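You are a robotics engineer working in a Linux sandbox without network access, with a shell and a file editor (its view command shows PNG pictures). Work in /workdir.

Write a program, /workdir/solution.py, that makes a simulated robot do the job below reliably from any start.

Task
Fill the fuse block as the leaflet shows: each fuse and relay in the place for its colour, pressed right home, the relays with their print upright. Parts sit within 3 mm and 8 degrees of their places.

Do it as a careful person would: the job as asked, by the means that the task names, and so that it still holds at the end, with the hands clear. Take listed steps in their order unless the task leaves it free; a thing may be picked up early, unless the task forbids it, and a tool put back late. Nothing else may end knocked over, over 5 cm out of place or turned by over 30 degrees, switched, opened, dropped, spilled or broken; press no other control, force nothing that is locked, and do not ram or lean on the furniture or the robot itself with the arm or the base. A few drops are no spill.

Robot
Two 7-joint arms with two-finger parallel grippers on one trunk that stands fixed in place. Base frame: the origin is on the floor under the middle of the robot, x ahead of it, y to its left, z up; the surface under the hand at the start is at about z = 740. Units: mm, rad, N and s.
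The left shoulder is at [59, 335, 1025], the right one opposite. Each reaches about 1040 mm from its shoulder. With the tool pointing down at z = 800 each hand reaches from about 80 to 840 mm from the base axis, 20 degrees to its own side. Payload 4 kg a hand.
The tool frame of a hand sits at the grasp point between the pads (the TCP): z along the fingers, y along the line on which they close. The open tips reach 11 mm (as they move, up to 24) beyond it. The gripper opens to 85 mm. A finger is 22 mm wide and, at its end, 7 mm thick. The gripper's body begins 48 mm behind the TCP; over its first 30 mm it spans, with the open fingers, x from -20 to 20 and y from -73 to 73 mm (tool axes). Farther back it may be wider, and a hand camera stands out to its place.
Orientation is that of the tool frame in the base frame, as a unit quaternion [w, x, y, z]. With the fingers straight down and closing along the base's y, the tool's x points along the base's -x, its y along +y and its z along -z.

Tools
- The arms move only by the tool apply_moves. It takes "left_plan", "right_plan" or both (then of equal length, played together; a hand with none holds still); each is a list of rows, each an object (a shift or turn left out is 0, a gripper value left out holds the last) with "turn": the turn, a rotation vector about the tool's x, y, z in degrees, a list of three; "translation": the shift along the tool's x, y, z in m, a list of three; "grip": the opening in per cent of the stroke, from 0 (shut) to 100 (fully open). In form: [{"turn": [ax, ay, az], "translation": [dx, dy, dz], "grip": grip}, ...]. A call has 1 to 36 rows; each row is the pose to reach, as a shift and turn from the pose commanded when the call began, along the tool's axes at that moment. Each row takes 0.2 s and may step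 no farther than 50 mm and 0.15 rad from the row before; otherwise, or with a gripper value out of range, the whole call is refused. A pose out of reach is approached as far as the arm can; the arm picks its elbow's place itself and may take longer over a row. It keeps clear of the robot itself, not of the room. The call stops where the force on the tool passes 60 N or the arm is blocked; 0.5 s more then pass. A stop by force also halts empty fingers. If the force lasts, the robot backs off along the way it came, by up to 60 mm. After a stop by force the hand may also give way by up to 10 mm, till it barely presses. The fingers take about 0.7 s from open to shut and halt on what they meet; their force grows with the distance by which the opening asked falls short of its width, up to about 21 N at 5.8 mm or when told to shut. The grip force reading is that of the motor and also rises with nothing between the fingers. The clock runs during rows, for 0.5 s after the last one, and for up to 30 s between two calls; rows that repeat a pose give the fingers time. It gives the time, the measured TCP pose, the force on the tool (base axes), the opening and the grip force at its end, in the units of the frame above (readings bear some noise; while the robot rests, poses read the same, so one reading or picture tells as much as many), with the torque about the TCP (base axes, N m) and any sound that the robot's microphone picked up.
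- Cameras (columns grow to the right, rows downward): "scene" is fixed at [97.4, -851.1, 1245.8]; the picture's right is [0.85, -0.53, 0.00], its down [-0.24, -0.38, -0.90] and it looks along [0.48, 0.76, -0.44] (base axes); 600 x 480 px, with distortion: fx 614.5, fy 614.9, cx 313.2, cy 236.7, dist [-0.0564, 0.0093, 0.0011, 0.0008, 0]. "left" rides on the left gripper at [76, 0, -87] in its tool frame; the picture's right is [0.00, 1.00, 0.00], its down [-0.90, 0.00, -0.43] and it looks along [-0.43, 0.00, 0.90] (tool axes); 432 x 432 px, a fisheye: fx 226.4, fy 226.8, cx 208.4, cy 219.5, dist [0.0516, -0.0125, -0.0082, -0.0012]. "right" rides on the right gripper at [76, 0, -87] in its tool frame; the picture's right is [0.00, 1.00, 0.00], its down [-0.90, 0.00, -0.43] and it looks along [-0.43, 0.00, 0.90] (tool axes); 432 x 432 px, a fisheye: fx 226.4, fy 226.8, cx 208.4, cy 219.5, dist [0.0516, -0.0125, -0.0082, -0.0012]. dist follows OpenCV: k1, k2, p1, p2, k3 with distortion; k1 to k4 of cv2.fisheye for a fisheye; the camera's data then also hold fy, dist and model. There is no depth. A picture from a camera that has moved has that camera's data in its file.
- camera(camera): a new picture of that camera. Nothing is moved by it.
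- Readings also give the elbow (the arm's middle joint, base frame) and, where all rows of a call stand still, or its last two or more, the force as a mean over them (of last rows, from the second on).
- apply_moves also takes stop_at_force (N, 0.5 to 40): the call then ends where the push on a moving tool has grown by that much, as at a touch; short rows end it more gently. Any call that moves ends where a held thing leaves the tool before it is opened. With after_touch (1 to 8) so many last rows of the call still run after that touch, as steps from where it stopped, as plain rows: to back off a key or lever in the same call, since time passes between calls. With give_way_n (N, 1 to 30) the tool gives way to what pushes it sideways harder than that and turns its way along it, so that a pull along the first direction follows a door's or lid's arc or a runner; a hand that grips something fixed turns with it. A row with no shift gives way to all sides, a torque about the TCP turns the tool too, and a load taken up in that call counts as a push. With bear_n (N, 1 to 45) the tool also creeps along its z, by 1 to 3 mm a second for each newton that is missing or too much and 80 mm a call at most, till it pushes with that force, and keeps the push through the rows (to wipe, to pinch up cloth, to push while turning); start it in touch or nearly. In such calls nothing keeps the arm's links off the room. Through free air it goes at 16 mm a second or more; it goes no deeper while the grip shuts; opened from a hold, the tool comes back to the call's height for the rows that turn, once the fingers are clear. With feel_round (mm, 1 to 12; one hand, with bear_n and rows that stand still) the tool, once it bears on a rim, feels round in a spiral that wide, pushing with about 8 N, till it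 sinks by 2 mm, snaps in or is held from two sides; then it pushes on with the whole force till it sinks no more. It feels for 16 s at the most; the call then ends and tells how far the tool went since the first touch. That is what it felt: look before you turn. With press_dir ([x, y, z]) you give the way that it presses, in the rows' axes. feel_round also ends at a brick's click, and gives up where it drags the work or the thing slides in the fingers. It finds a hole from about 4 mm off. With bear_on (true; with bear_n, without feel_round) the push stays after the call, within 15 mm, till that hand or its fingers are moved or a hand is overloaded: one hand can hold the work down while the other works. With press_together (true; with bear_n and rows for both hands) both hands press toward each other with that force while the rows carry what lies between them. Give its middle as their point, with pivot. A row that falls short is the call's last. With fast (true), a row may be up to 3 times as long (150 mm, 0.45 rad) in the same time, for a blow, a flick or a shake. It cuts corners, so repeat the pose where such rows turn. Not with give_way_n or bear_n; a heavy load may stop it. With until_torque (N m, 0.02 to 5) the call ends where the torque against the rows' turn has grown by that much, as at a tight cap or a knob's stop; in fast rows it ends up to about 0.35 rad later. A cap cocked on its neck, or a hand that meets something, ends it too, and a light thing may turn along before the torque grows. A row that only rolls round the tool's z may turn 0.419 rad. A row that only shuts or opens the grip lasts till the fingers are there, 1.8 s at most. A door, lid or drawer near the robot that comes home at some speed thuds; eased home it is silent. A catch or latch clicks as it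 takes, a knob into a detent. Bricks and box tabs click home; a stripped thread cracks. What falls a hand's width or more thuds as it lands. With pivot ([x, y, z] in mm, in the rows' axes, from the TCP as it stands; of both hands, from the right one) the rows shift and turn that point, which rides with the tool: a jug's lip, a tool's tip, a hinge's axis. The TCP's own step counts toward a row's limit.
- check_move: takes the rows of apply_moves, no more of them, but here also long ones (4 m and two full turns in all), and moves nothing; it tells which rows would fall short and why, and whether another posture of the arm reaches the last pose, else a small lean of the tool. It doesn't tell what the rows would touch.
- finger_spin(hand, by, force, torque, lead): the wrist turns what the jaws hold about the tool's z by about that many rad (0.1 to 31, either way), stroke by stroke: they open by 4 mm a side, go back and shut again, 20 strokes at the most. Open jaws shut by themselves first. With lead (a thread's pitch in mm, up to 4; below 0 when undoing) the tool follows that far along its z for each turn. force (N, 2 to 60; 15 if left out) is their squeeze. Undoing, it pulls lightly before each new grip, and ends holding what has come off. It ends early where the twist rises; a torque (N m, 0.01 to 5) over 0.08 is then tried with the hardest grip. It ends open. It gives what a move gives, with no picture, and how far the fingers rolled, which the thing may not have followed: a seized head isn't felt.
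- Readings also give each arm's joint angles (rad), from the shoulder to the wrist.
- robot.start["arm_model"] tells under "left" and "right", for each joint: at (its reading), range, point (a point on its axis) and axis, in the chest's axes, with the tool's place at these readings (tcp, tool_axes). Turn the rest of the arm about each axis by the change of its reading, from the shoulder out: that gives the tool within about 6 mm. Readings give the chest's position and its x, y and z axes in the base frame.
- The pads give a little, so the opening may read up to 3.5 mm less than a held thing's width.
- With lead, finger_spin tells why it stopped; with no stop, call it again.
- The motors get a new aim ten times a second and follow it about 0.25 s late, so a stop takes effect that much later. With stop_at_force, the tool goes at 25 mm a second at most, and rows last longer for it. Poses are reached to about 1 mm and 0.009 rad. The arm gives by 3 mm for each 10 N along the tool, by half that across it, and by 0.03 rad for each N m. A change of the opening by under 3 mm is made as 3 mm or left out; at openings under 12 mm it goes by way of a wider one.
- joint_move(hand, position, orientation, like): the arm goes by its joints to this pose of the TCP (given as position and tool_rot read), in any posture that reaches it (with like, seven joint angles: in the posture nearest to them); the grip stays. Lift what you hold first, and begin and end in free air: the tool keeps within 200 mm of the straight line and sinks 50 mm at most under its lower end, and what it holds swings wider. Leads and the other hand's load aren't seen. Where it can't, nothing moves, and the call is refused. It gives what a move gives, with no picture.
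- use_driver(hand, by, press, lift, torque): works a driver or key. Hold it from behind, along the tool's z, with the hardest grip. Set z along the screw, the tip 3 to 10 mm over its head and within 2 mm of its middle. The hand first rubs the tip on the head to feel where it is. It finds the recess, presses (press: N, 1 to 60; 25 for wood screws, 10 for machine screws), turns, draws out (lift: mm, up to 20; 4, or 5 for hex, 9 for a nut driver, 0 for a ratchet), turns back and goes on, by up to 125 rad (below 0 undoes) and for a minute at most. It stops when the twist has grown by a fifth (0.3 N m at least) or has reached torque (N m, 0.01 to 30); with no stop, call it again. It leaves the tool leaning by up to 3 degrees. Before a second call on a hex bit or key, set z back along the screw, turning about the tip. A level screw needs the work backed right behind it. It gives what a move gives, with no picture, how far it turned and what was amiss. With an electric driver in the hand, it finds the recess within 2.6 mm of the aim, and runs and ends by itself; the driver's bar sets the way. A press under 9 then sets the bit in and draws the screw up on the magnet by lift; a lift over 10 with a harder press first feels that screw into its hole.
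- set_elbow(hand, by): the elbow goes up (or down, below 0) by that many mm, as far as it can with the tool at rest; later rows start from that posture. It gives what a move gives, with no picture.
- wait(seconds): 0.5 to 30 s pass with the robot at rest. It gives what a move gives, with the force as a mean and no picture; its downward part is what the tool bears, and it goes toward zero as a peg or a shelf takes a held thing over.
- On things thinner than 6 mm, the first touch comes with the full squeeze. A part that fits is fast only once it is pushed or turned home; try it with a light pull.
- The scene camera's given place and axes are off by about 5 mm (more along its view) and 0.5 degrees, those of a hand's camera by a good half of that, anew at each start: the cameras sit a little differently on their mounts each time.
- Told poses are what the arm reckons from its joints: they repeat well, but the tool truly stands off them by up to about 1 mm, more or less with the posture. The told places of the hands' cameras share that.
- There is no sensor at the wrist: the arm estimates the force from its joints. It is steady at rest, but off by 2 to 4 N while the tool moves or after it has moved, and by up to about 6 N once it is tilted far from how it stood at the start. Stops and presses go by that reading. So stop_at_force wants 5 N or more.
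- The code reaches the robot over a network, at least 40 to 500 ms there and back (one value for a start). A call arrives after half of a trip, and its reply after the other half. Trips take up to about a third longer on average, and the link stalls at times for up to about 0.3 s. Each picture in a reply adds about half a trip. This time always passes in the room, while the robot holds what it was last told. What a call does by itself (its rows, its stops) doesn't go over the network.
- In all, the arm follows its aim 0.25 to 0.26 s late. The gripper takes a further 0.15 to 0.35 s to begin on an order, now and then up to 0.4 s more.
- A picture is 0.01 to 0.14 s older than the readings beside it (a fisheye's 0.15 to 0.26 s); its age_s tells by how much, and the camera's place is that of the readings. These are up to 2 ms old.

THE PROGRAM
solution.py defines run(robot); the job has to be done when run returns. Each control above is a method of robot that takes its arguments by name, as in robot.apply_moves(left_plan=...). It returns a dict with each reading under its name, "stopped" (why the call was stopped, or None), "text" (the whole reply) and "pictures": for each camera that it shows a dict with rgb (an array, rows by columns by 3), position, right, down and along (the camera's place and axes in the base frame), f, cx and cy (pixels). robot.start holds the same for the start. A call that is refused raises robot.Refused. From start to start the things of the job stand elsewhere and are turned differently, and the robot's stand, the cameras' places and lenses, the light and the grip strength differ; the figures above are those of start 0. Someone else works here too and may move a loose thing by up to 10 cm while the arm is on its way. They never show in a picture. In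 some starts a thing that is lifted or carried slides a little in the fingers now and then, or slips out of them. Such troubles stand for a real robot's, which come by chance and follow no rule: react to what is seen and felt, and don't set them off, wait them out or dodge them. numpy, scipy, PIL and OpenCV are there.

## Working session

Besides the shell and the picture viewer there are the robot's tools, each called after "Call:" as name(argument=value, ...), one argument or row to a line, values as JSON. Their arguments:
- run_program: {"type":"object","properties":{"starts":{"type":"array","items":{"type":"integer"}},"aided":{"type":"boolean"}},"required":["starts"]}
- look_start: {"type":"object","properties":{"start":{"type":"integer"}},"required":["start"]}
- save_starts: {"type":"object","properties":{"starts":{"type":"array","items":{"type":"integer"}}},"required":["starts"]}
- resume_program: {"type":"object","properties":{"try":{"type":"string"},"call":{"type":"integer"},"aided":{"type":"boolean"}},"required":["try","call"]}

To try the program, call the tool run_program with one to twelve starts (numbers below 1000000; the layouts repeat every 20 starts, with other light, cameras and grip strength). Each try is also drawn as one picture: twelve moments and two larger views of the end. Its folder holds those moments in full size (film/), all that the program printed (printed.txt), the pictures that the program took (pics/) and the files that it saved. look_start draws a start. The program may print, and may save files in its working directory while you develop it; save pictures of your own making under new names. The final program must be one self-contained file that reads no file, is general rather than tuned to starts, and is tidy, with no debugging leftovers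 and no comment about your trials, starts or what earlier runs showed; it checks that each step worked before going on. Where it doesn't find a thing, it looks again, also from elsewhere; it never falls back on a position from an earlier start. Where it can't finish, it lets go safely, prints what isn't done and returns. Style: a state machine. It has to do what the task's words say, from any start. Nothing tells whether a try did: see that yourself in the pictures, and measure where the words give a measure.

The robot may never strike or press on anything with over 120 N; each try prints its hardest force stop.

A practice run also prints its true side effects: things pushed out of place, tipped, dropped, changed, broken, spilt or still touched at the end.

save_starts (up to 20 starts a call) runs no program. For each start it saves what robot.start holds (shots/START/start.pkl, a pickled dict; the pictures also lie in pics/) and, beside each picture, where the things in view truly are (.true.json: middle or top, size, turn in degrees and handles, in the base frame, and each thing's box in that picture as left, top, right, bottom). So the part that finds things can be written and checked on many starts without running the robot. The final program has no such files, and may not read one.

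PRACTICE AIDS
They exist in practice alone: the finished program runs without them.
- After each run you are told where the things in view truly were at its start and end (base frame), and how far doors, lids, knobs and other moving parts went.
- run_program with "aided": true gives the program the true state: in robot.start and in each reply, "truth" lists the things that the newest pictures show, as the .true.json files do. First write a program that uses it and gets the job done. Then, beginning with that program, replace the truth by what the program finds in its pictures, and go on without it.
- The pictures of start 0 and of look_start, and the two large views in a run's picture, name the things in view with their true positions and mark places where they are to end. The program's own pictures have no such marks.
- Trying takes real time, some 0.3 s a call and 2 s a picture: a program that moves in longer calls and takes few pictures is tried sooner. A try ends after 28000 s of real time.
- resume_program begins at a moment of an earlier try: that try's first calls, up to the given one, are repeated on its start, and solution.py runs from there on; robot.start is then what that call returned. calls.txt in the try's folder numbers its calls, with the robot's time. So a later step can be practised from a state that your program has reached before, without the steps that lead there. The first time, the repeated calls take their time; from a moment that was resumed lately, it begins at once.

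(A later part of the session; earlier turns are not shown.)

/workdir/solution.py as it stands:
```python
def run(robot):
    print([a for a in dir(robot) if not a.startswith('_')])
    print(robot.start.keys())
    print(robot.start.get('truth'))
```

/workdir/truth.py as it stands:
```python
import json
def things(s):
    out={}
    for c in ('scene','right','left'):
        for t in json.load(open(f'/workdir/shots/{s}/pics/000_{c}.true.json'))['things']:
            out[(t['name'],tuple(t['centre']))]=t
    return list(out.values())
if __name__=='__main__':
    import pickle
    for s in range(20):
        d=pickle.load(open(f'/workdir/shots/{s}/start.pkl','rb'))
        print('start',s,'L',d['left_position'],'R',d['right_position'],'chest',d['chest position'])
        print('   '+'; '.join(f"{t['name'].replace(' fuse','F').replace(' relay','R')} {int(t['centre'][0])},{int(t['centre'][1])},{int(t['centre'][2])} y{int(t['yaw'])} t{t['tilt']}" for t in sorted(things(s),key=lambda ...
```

```bash
cd /workdir; cat runs/003_start0/printed.txt | head -3 | cut -c1-600; ls -R runs/003_start0; cat > lib0.py <<'E'
import math, time, pickle
import numpy as np, cv2
from scipy.spatial.transform import Rotation as Rot
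np.set_printoptions(precision=2, suppress=True, linewidth=200)
def quat2R(q): return Rot.from_quat([q[1],q[2],q[3],q[0]]).as_matrix()
def R2quat(R):
    q=Rot.from_matrix(R).as_quat(); return [float(q[3]),float(q[0]),float(q[1]),float(q[2])]
def Rz(d): return Rot.from_euler('z',d,degrees=True).as_matrix()
def Ry(d): return Rot.from_euler('y',d,degrees=True).as_matrix()
def Rx(d): return Rot.from_euler('x',d,degrees=True).as_matrix()
DOWN=np.diag([-1.,1,-1])
class Bot:
    def __init__(s,robot):
        s.r=robot; s.last=robot.start; s.n=0
    def pose(s,h): return np.array(s.last[h+'_position']),quat2R(s.last[h+'_tool_rot'])
    def rows(s,h,way,grip=None,step=40,ang=0.13,hold=0):
        p0,R0=s.pose(h); rows=[]; p,R=p0,R0
        for (q,Q) in way:
            q=np.array(q,float)
            rv=Rot.from_matrix(R.T@Q).as_rotvec()
            n=max(1,math.ceil(np.linalg.norm(q-p)/step),math.ceil(np.linalg.norm(rv)/ang))
            for i in range(1,n+1):
                rows.append((p+(q-p)*i/n,R@Rot.from_rotvec(rv*i/n).as_matrix()))
            p,R=q,Q
        return rows+[rows[-1]]*hold
    def play(s,h,rows,grip=None,**kw):
        while rows:
            p0,R0=s.pose(h)
            plan=[]
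            for p,R in rows[:36]:
                r={'translation':(R0.T@(p-p0)/1000).tolist(),'turn':Rot.from_matrix(R0.T@R).as_rotvec(degrees=True).tolist()}
                if grip is not None: r['grip']=grip
                plan.append(r)
            t=time.time()
            s.last=s.r.apply_moves(**{h+'_plan':plan},**kw)
            print('move',h,len(plan),'t',s.last['time'],'real',round(time.time()-t,2),'stopped',s.last['stopped'],'err',s.pose(h)[0]-rows[:36][-1][0],Rot.from_matrix(s.pose(h)[1].T@rows[:36][-1][1]).as_rotvec(degrees=True),'F',s.last[h+'_contact_force'],'pics',list(s.last.get('pictures',{})))
            rows=rows[36:]
            if s.last['stopped']: break
        return s.last
    def go(s,h,*way,grip=None,step=40,hold=0,**kw):
        return s.play(h,s.rows(h,way,step=step,hold=hold),grip,**kw)
    def snap(s,c,name):
        t=time.time()
        r=s.r.camera(camera=c); 
        pickle.dump(r,open(name+'.pkl','wb'))
        print('snap',name,round(time.time()-t,2),r.get('time'))
        return r
def cam_to_tool(cam,look,up_hint):
    """tool pose for a camera at cam looking along look, picture's down toward up_hint"""
    al=np.array(look,float); al/=np.linalg.norm(al)
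    dn=np.array(up_hint,float); dn-=al*(dn@al); dn/=np.linalg.norm(dn)
    ri=np.cross(dn,al)
    C=np.array([[0,1,0],[-0.9035,0,-0.4286],[-0.4286,0,0.9035]]).T
    R=np.array([ri,dn,al]).T@C.T
    R=Rot.from_matrix(R).as_matrix()
    return np.array(cam)-R@np.array([76,0,-87.]),R
E
cat > e1.py <<'E'
def run(robot):
    b=Bot(robot)
    r=b.go('right',([520,-147,950],DOWN))
    print(r['text'])
    print(r.keys())
    r=b.snap('right','a1'); print(r.keys()); print(r['text'])
    # leaflet, camera looking forward-down
    p,R=cam_to_tool([560,-240,930],[0.8,0,-0.9],[1,0,0]); print(p)
    r=b.go('right',([520,-240,950],DOWN))
    b.snap('right','a2')
    r=b.go('right',([520,-240,830],DOWN))
    b.snap('right','a3')
    r=b.go('right',([520,-60,830],DOWN))
    b.snap('right','a4')
    r=b.go('right',([500,-200,900],DOWN),([560,-240,860],Ry(-25)@DOWN))
    b.snap('right','a5')
    r=b.go('right',([570,-240,960],Ry(-40)@DOWN))
    b.snap('right','a6')
    r=b.go('right',([570,-60,960],Ry(-40)@DOWN))
    b.snap('right','a7')
    r=b.go('right',([500,-200,950],DOWN),([400,-383,800],DOWN))
    b.snap('right','a8')
    r=b.go('right',([400,-383,900],DOWN),([368,-360,790],Rx(60)@Rz(-90)@DOWN@np.eye(3)) if False else ([485,-404,800],DOWN))
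    b.snap('right','a9')
    r=b.go('left',([450,100,850],DOWN))
    b.snap('left','a10')
    r=b.go('left',([410,21,790],DOWN))
    b.snap('left','a11')
    r=b.go('left',([410,21,850],DOWN),([460,200,810],DOWN))
    b.snap('left','a12')
E
cat lib0.py e1.py > solution.py
```

```text
['Refused', 'start']
dict_keys(['stopped', 'text', 'time', 'left_position', 'left_tool_rot', 'left_contact_force', 'left_ft_torque', 'left_opening', 'left_finger_force', 'left_joint angles', 'left_elbow', 'right_position', 'right_tool_rot', 'right_contact_force', 'right_ft_torque', 'right_opening', 'right_finger_force', 'right_joint angles', 'right_elbow', 'chest position', 'chest axes', 'truth', 'pictures', 'arm_model'])
[{'name': 'orange fuse', 'centre': [540.0, 180.0, 765.0], 'size': [9.0, 29.0, 34.0], 'yaw': 90.0, 'tilt': 0, 'foot_top_z': [748.0, 783.0]}, {'name': 'yellow fuse', 'centre': [440.0, 180.0, 765.0], 'size': [9.0, 29.0, 34.0], 'yaw': 90.0, 'tilt': 0, 'foot_top_z': [748.0, 783.0]}, {'name': 'red fuse', 'centre': [636.0, 140.0, 744.0], 'size': [9.0, 29.0, 34.0], 'yaw': -15.0, 'tilt': 87, 'foot_top_z': [738.0, 749.0]}, {'name': 'green fuse', 'centre': [440.0, 252.0, 765.0], 'size': [9.0, 29.0, 34.0], 'yaw': 90.0, 'tilt': 0, 'foot_top_z': [748.0, 783.0]}, {'name': 'blue fuse', 'centre': [704.0, 238.0
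runs/003_start0:
film
film.png
pics
printed.txt
solution.py

runs/003_start0/film:
00_0s.png
01_0s.png
02_0s.png
03_0s.png
04_0s.png
05_0s.png
06_0s.png
07_0s.png
08_0s.png
09_0s.png
10_0s.png
11_0s.png

runs/003_start0/pics:
000_left.json
000_left.png
000_right.json
000_right.png
000_scene.json
000_scene.png
```

Call:
run_program(
  starts=[0],
  aided=true,
)

```text
start 0: the program ran to its end; ended at 23 s after 24 calls; force stops 0; side effects: none; picture: runs/004_start0/film.png
truly, at the start (base frame, mm): orange fuse middle [540.0, 180.0, 765.0], turned 90.0 degrees; yellow fuse middle [440.0, 180.0, 765.0], turned 90.0 degrees; red fuse middle [636.0, 140.0, 744.0], turned -15.0 degrees; green fuse middle [440.0, 252.0, 765.0], turned 90.0 degrees; blue fuse middle [704.0, 238.0, 744.0], turned -7.0 degrees; green fuse middle [550.0, 46.0, 747.0], turned 12.0 degrees; blue fuse middle [494.0, 196.0, 744.0], turned 58.0 degrees; yellow fuse middle [410.0, 21.0, 744.0], turned -35.0 degrees; orange fuse middle [468.0, 44.0, 749.0], turned 117.0 degrees; red fuse middle [685.0, 166.0, 744.0], turned -41.0 degrees; grey relay middle [485.0, -404.0, 754.0], turned 78.0 degrees; white relay middle [368.0, -383.0, 754.0], turned 104.0 degrees; white relay middle [618.0, -419.0, 754.0], turned -148.0 degrees; grey relay middle [532.0, -303.0, 754.0], turned 77.0 degrees; fuse leaflet middle [724.0, -142.0, 873.0], turned -91.0 degrees; fuse stand middle [540.0, 180.0, 750.0], turned -90.0 degrees
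truly, at the end (base frame, mm): orange fuse middle [540.0, 180.0, 765.0], turned 90.0 degrees; yellow fuse middle [440.0, 180.0, 765.0], turned 90.0 degrees; red fuse middle [636.0, 140.0, 744.0], turned -15.0 degrees; green fuse middle [440.0, 252.0, 765.0], turned 90.0 degrees; blue fuse middle [704.0, 238.0, 744.0], turned -7.0 degrees; green fuse middle [550.0, 46.0, 747.0], turned 12.0 degrees; blue fuse middle [494.0, 196.0, 744.0], turned 58.0 degrees; yellow fuse middle [410.0, 21.0, 744.0], turned -35.0 degrees; orange fuse middle [468.0, 44.0, 749.0], turned 117.0 degrees; red fuse middle [685.0, 166.0, 744.0], turned -41.0 degrees; grey relay middle [485.0, -404.0, 754.0], turned 78.0 degrees; white relay middle [368.0, -383.0, 754.0], turned 104.0 degrees; white relay middle [618.0, -419.0, 754.0], turned -148.0 degrees; grey relay middle [532.0, -303.0, 754.0], turned 77.0 degrees; fuse stand middle [440.0, 180.0, 750.0], turned -90.0 degrees; relay stand middle [440.0, -405.0, 750.0], turned -90.0 degrees
, 0.272, 1.422, 2.63]
left_elbow: [236.1, 362.0, 1406.1]
right_position: [519.8, -146.6, 949.8]
right_tool_rot: [-0.001, -0.002, 1.0, 0.001]
right_contact_force: [-0.4, 0.3, 0.9]
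right_ft_torque: [-0.02, -0.09, -0.06]
right_opening: 85.2
right_finger_force: 0.1
right_joint angles: [-0.033, 0.623, -0.695, 1.461, 0.408, 1.206, 2.429]
right_elbow: [302.0, -345.0, 1369.0]
right joints allow a turn about the tool's z of: [6.283, -1.222]
chest position: [0.2, 0.0, 1024.7]
chest axes: [[1.0, 0.0, 0.0], [0.0, 1.0, 0.0], [0.0, 0.0, 1.0]]
dict_keys(['stopped', 'text', 'time', 'left_position', 'left_tool_rot', 'left_contact_force', 'left_ft_torque', 'left_opening', 'left_finger_force', 'left_joint angles', 'left_elbow', 'right_position', 'right_tool_rot', 'right_contact_force', 'right_ft_torque', 'right_opening', 'right_finger_force', 'right_joint angles', 'right_elbow', "right joints allow a turn about the tool's z of", 'chest position', 'chest axes', 'truth', 'pictures'])
snap a1 1.19 None
dict_keys(['stopped', 'text', 'taken', 'truth', 'pictures'])
taken
[ 657.31 -240.    867.75]
move right 3 t 2.3 real 0.77 stopped None err [-0.3 -0.8 -0.1] [ 0.23  0.11 -0.34] F [-1.6, 1.3, 1.3] pics []
snap a2 0.97 None
move right 3 t 3.6 real 0.99 stopped None err [-0.5 -0.3  0.3] [-0.34 -0.23  0.23] F [-0.4, 0.1, 1.5] pics []
snap a3 0.98 None
move right 5 t 5.4 real 1.07 stopped None err [ 1.2  0.3 -0.1] [-0.23 -0.   -0.11] F [-0.3, -0.5, 1.1] pics []
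snap a4 1.37 None
move right 8 t 7.7 real 1.45 stopped None err [-0.9 -1.2  0.1] [ 0.06 -0.04 -0.25] F [0.5, -0.1, 0.6] pics []
snap a5 1.32 None
move right 3 t 9.2 real 1.05 stopped None err [0.  0.4 0.2] [ 0.25 -0.01  0.03] F [0.4, 0.2, 1.2] pics []
snap a6 1.11 None
move right 5 t 11.2 real 1.38 stopped None err [ 0.   0.4 -0.6] [-0.14  0.24  0.29] F [-0.5, 0.3, 2.0] pics []
snap a7 1.32 None
move right 13 t 14.8 real 2.14 stopped None err [-1.6  0.5 -1.6] [0.46 0.   0.  ] F [-0.4, 0.4, 0.2] pics []
snap a8 1.06 None
move right 7 t 16.9 real 1.32 stopped None err [ 1.8 -0.3 -0.3] [-0.23 -0.11  0.  ] F [-0.1, 0.1, 0.6] pics []
snap a9 1.37 None
move left 6 t 18.9 real 1.18 stopped None err [-1.  -0.4 -0.3] [ 0.11 -0.11 -0.11] F [-1.5, 0.5, -0.2] pics []
snap a10 1.01 None
move left 3 t 20.2 real 0.77 stopped None err [ 0.9 -0.2 -0.2] [ 0.23 -0.   -0.  ] F [-0.3, 0.8, 0.7] pics []
snap a11 0.91 None
move left 7 t 22.6 real 1.69 stopped None err [-0.2  1.  -0.8] [-0.46  0.23  0.  ] F [-0.3, -1.1, -0.5] pics []
snap a12 1.5 None
```

```bash
cd /workdir; ls runs/004_start0 runs/004_start0/pics | head -70; cat runs/004_start0/calls.txt | head -5;  python3 -c "
from PIL import Image
import pickle
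for k,ns in enumerate(([2,3,4,5],[6,7,8,9],[10,11,12,1])):
    M=Image.new('RGB',(1728,1728))
    for i,n in enumerate(ns):
        d=pickle.load(open(f'runs/004_start0/a{n}.pkl','rb'))
        im=Image.fromarray(list(d['pictures'].values())[0]['rgb']).resize((864,864),Image.BICUBIC)
        M.paste(im,((i%2)*864,(i//2)*864))
    M.save(f'v/e1_{k}.png')
"
```

```text
runs/004_start0:
a1.pkl
a10.pkl
a11.pkl
a12.pkl
a2.pkl
a3.pkl
a4.pkl
a5.pkl
a6.pkl
a7.pkl
a8.pkl
a9.pkl
calls.txt
film
film.png
pics
printed.txt
solution.py

runs/004_start0/pics:
000_left.json
000_left.png
000_right.json
000_right.png
000_scene.json
000_scene.png
002_right.json
002_right.png
004_right.json
004_right.png
006_right.json
006_right.png
009_right.json
009_right.png
011_right.json
011_right.png
013_right.json
013_right.png
016_right.json
016_right.png
018_right.json
018_right.png
021_right.json
021_right.png
023_left.json
023_left.png
025_left.json
025_left.png
028_left.json
028_left.png
1 1.0 s apply_moves
2 1.1 s camera
3 2.3 s apply_moves
4 2.4 s camera
5 3.6 s apply_moves
```

View /workdir/v/e1_0.png

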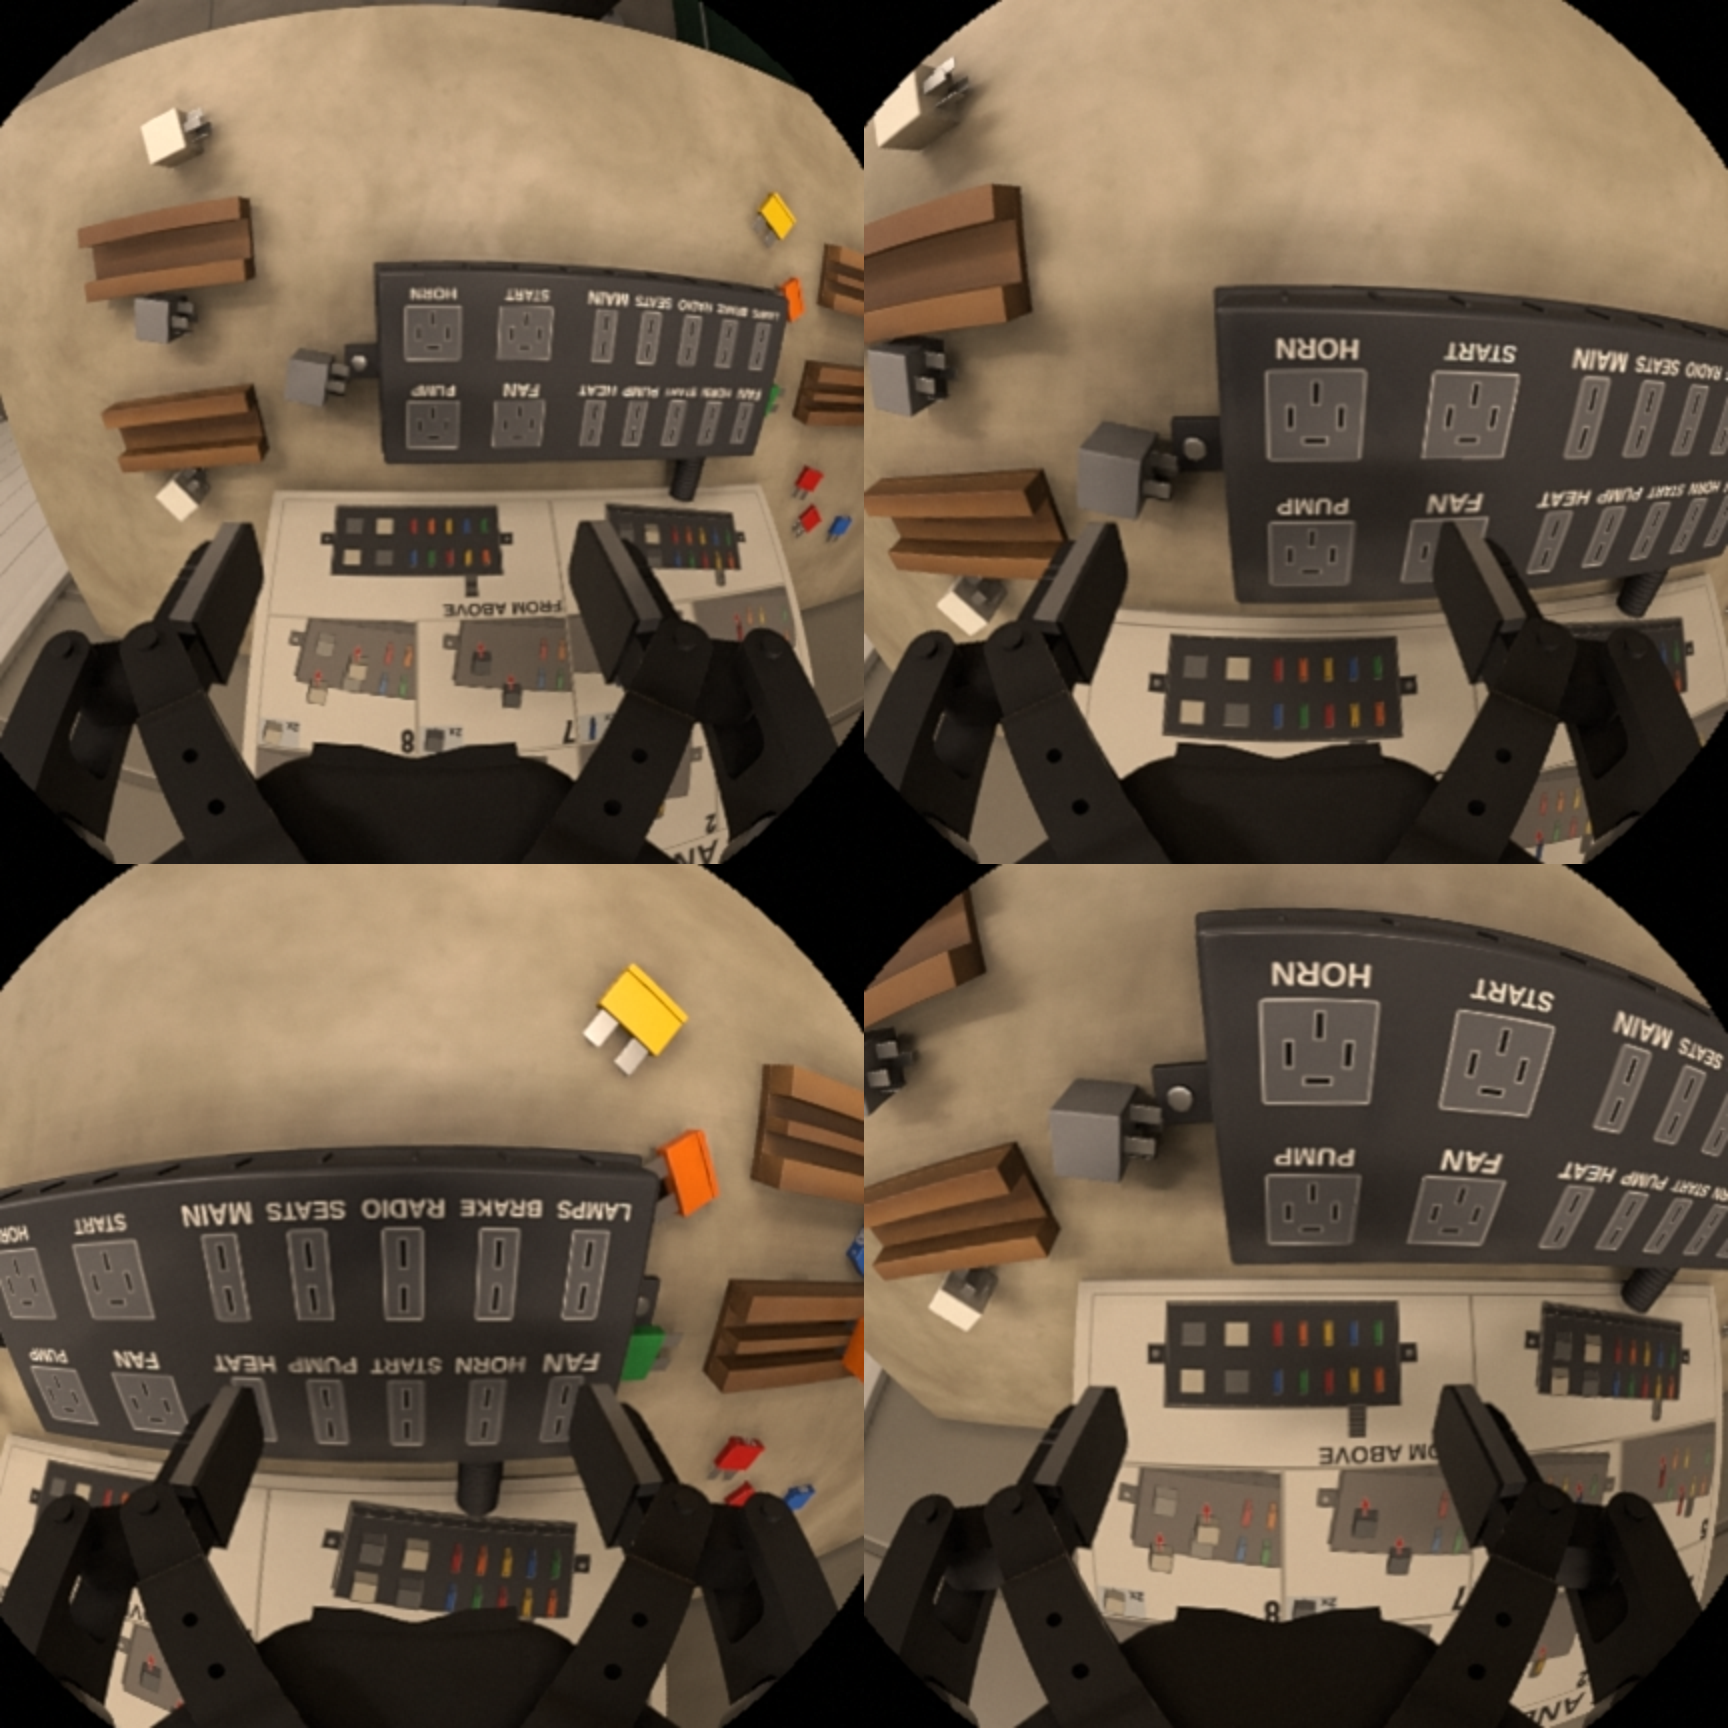

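View /workdir/v/e1_1.png

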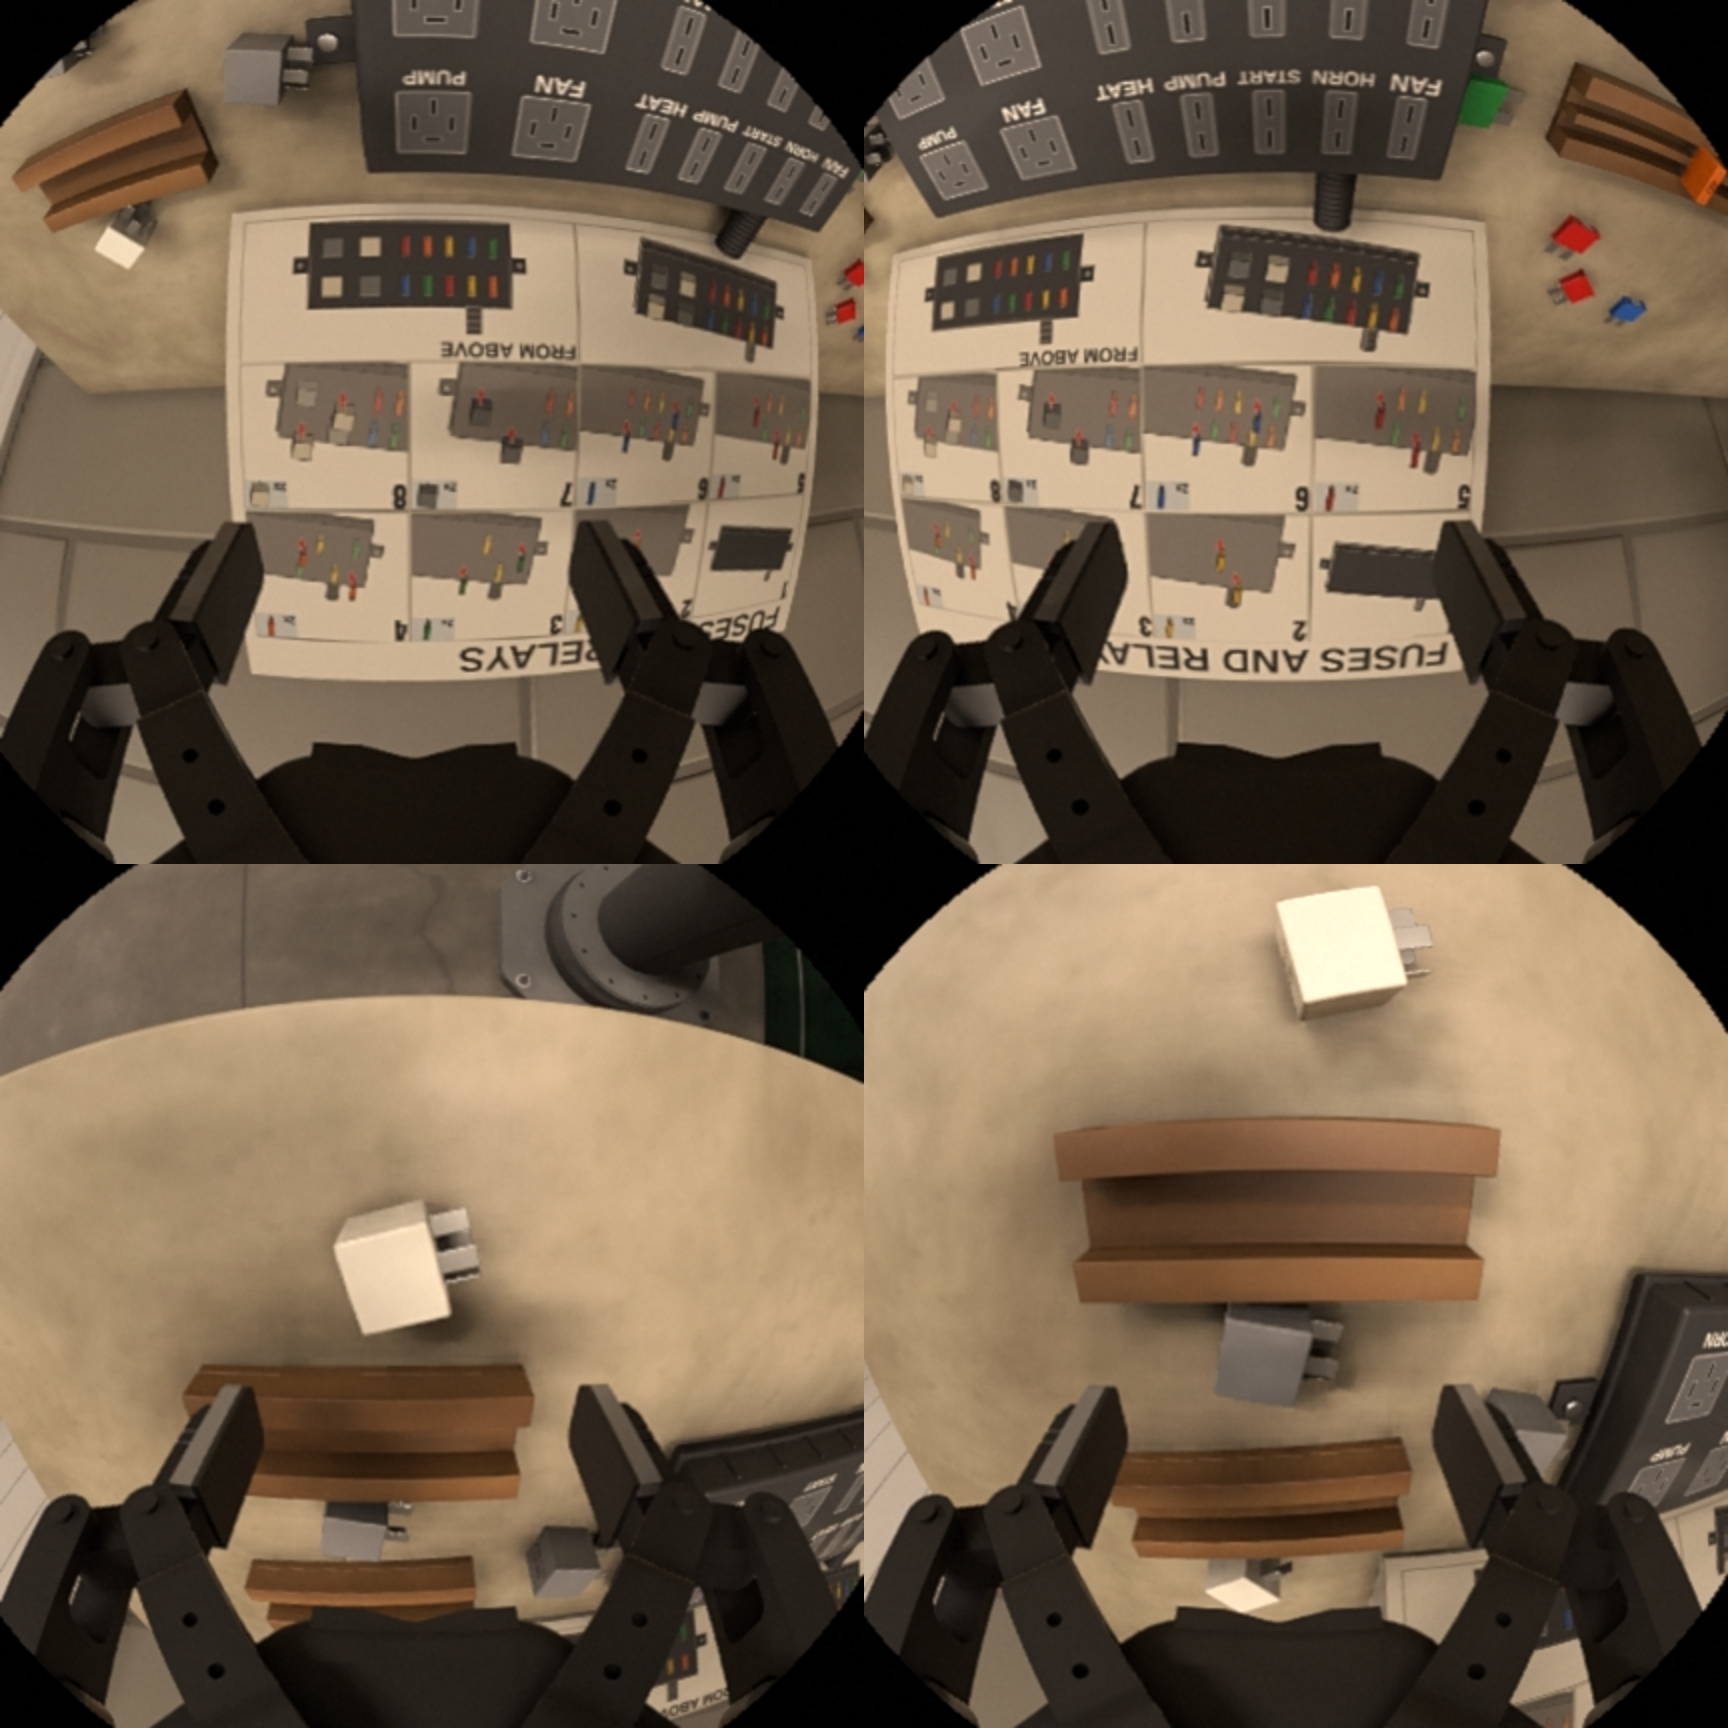

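View /workdir/v/e1_2.png

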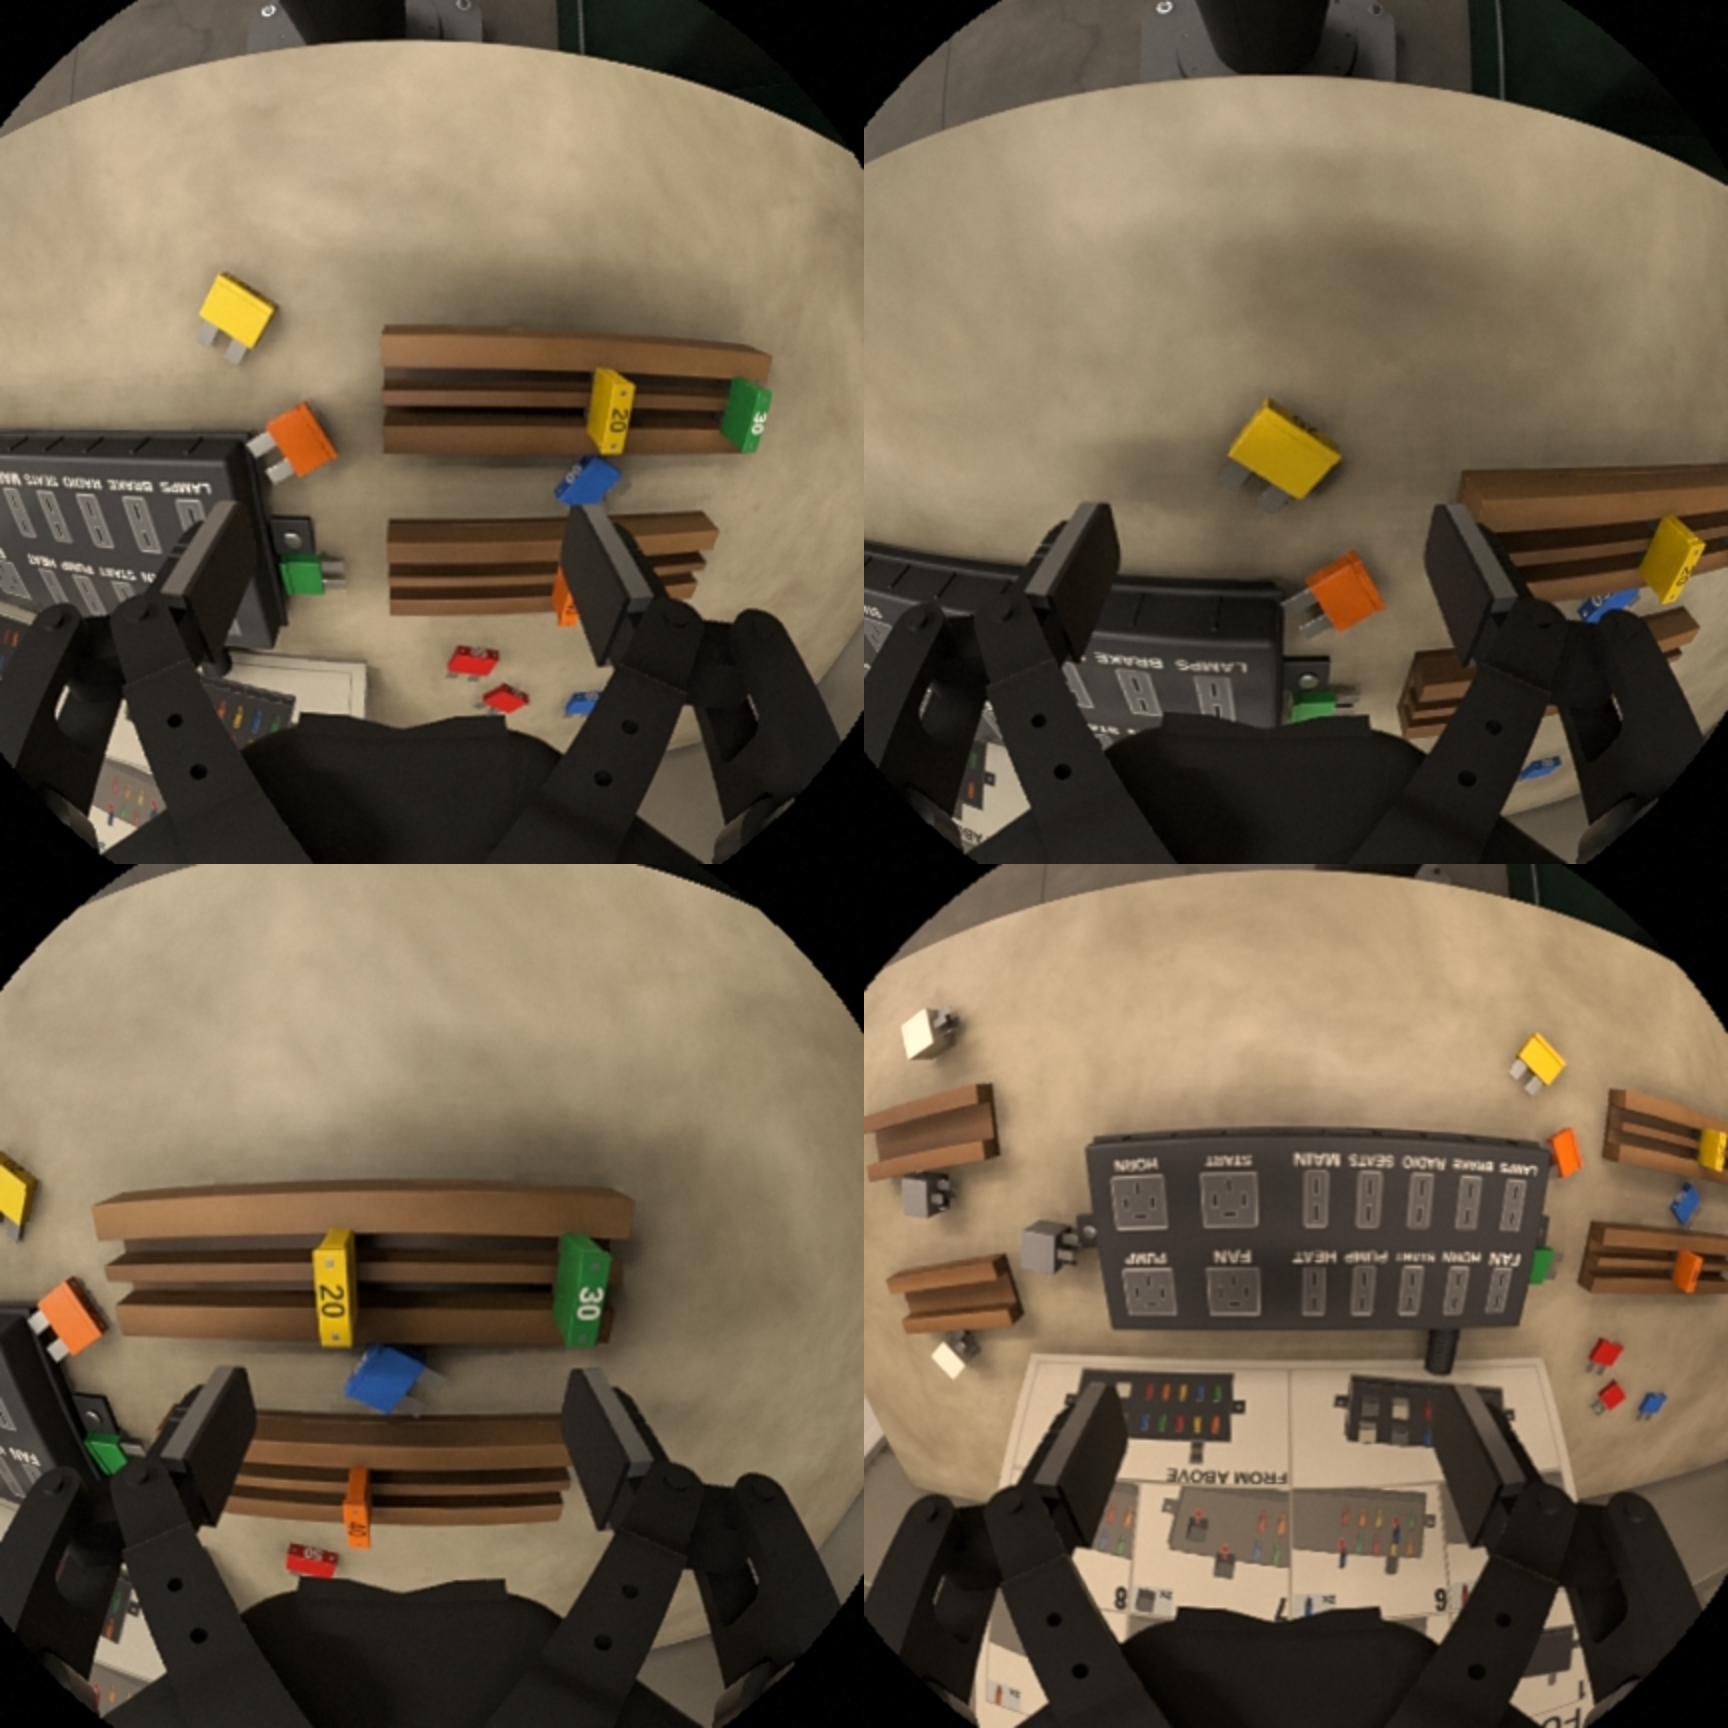

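```bash
cd /workdir
cat > geo.py <<'E'
import numpy as np, cv2, pickle
def project(pic,P):
    P=np.asarray(P,float)
    d=P-pic['position']
    x,y,z=d@pic['right'],d@pic['down'],d@pic['along']
    k=pic['dist']
    if pic['model']=='fisheye':
        r=np.hypot(x,y)+1e-9; t=np.arctan2(r,z); t2=t*t
        s=t*(1+t2*(k[0]+t2*(k[1]+t2*(k[2]+t2*k[3]))))/r
        u,v=x*s,y*s
    else:
        a,b=x/z,y/z; r2=a*a+b*b; g=1+r2*(k[0]+r2*(k[1]+r2*k[4]))
        u=a*g+2*k[2]*a*b+k[3]*(r2+2*a*a); v=b*g+k[2]*(r2+2*b*b)+2*k[3]*a*b
    return np.stack([pic['cx']+pic['f']*u,pic['cy']+pic['fy']*v],-1)
def rays(pic,uv):
    uv=np.asarray(uv,float)
    a,b=(uv[...,0]-pic['cx'])/pic['f'],(uv[...,1]-pic['cy'])/pic['fy']
    td=np.hypot(a,b)+1e-12; k=pic['dist']; t=td.copy()
    for i in range(8):
        t2=t*t; t=td/(1+t2*(k[0]+t2*(k[1]+t2*(k[2]+t2*k[3]))))
    s=np.sin(t)/td
    return (a*s)[...,None]*pic['right']+(b*s)[...,None]*pic['down']+np.cos(t)[...,None]*pic['along']
def plane(pic,o,ex,ey,w,h,res,interp=cv2.INTER_CUBIC):
    """picture of a plane centred at o; columns along ex, rows along ey"""
    u=(np.arange(int(w/res))-int(w/res)/2)*res; v=(np.arange(int(h/res))-int(h/res)/2)*res
    P=np.array(o,float)+u[None,:,None]*np.array(ex,float)+v[:,None,None]*np.array(ey,float)
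    m=project(pic,P).astype(np.float32)
    return cv2.remap(pic['rgb'],m[...,0],m[...,1],interp)
def top(pic,x,y,z,w,h,res): return plane(pic,(x,y,z),(0,-1,0),(-1,0,0),w,h,res)
def load(f):
    return list(pickle.load(open(f,'rb'))['pictures'].values())[0]
def save(f,im): cv2.imwrite(f,np.ascontiguousarray(im[...,::-1]) if im.ndim==3 else im)
E
python3 -c "
from geo import *
P={n:load(f'runs/004_start0/a{n}.pkl') for n in range(1,13)}
for z in range(764,780,1):
    out=[]
    for a,b,c in ((3,4,(530,-140)),(1,4,(530,-80)),(2,3,(530,-230)),(3,5,(530,-230))):
        A=top(P[a],*c,z,70,100,.5).mean(2).astype(np.float32); B=top(P[b],*c,z,70,100,.5).mean(2).astype(np.float32)
        s,r=cv2.phaseCorrelate(A,B,cv2.createHanningWindow(A.shape[::-1],cv2.CV_32F)); out.append(np.round(np.array(s)*.5,2))
    print(z,out)
A=np.hstack([top(P[4],530,-45,771,170,170,.25),top(P[5],530,-215,771,170,170,.25)])
save('v/t.png',A)
"
```

```text
764 [array([20.39, -0.37]), array([ 5.21, -5.53]), array([-2.56, -7.06]), array([1.31, 3.79])]
765 [array([19.  , -0.52]), array([ 4.99, -5.4 ]), array([-2.76, -6.59]), array([1.3 , 3.71])]
766 [array([17.91, -0.1 ]), array([ 4.78, -5.38]), array([-2.75, -6.14]), array([1.27, 3.67])]
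767 [array([16.47, -0.37]), array([ 4.47, -4.97]), array([-2.59, -5.93]), array([1.33, 3.66])]
768 [array([15.27, -0.34]), array([ 3.92, -4.47]), array([-2.55, -5.59]), array([1.33, 3.59])]
769 [array([13.9 , -0.42]), array([ 3.38, -4.31]), array([-2.34, -5.32]), array([1.33, 3.54])]
770 [array([12.68, -0.36]), array([ 3.11, -3.94]), array([-2.31, -4.87]), array([1.32, 3.46])]
771 [array([11.28, -0.37]), array([ 2.55, -3.78]), array([-2.29, -4.74]), array([1.38, 3.43])]
772 [array([ 9.9 , -0.37]), array([ 2.13, -3.38]), array([-2.27, -4.41]), array([1.3 , 3.37])]
773 [array([ 8.68, -0.35]), array([ 1.82, -2.99]), array([-2.33, -4.18]), array([1.34, 3.29])]
774 [array([ 7.37, -0.22]), array([ 1.23, -2.63]), array([-2.21, -3.85]), array([1.43, 3.24])]
775 [array([ 5.95, -0.34]), array([ 0.96, -2.74]), array([-2.17, -3.51]), array([1.41, 3.24])]
776 [array([ 4.87, -0.35]), array([ 0.62, -2.09]), array([-2.12, -3.26]), array([1.32, 3.21])]
777 [array([ 3.26, -0.23]), array([ 0.16, -1.97]), array([-2.11, -2.96]), array([1.34, 3.21])]
778 [array([ 2.01, -0.34]), array([-0.21, -1.6 ]), array([-2.04, -2.67]), array([1.33, 3.14])]
779 [array([ 0.79, -0.35]), array([-0.64, -1.44]), array([-2.01, -2.34]), array([1.35, 3.05])]
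```

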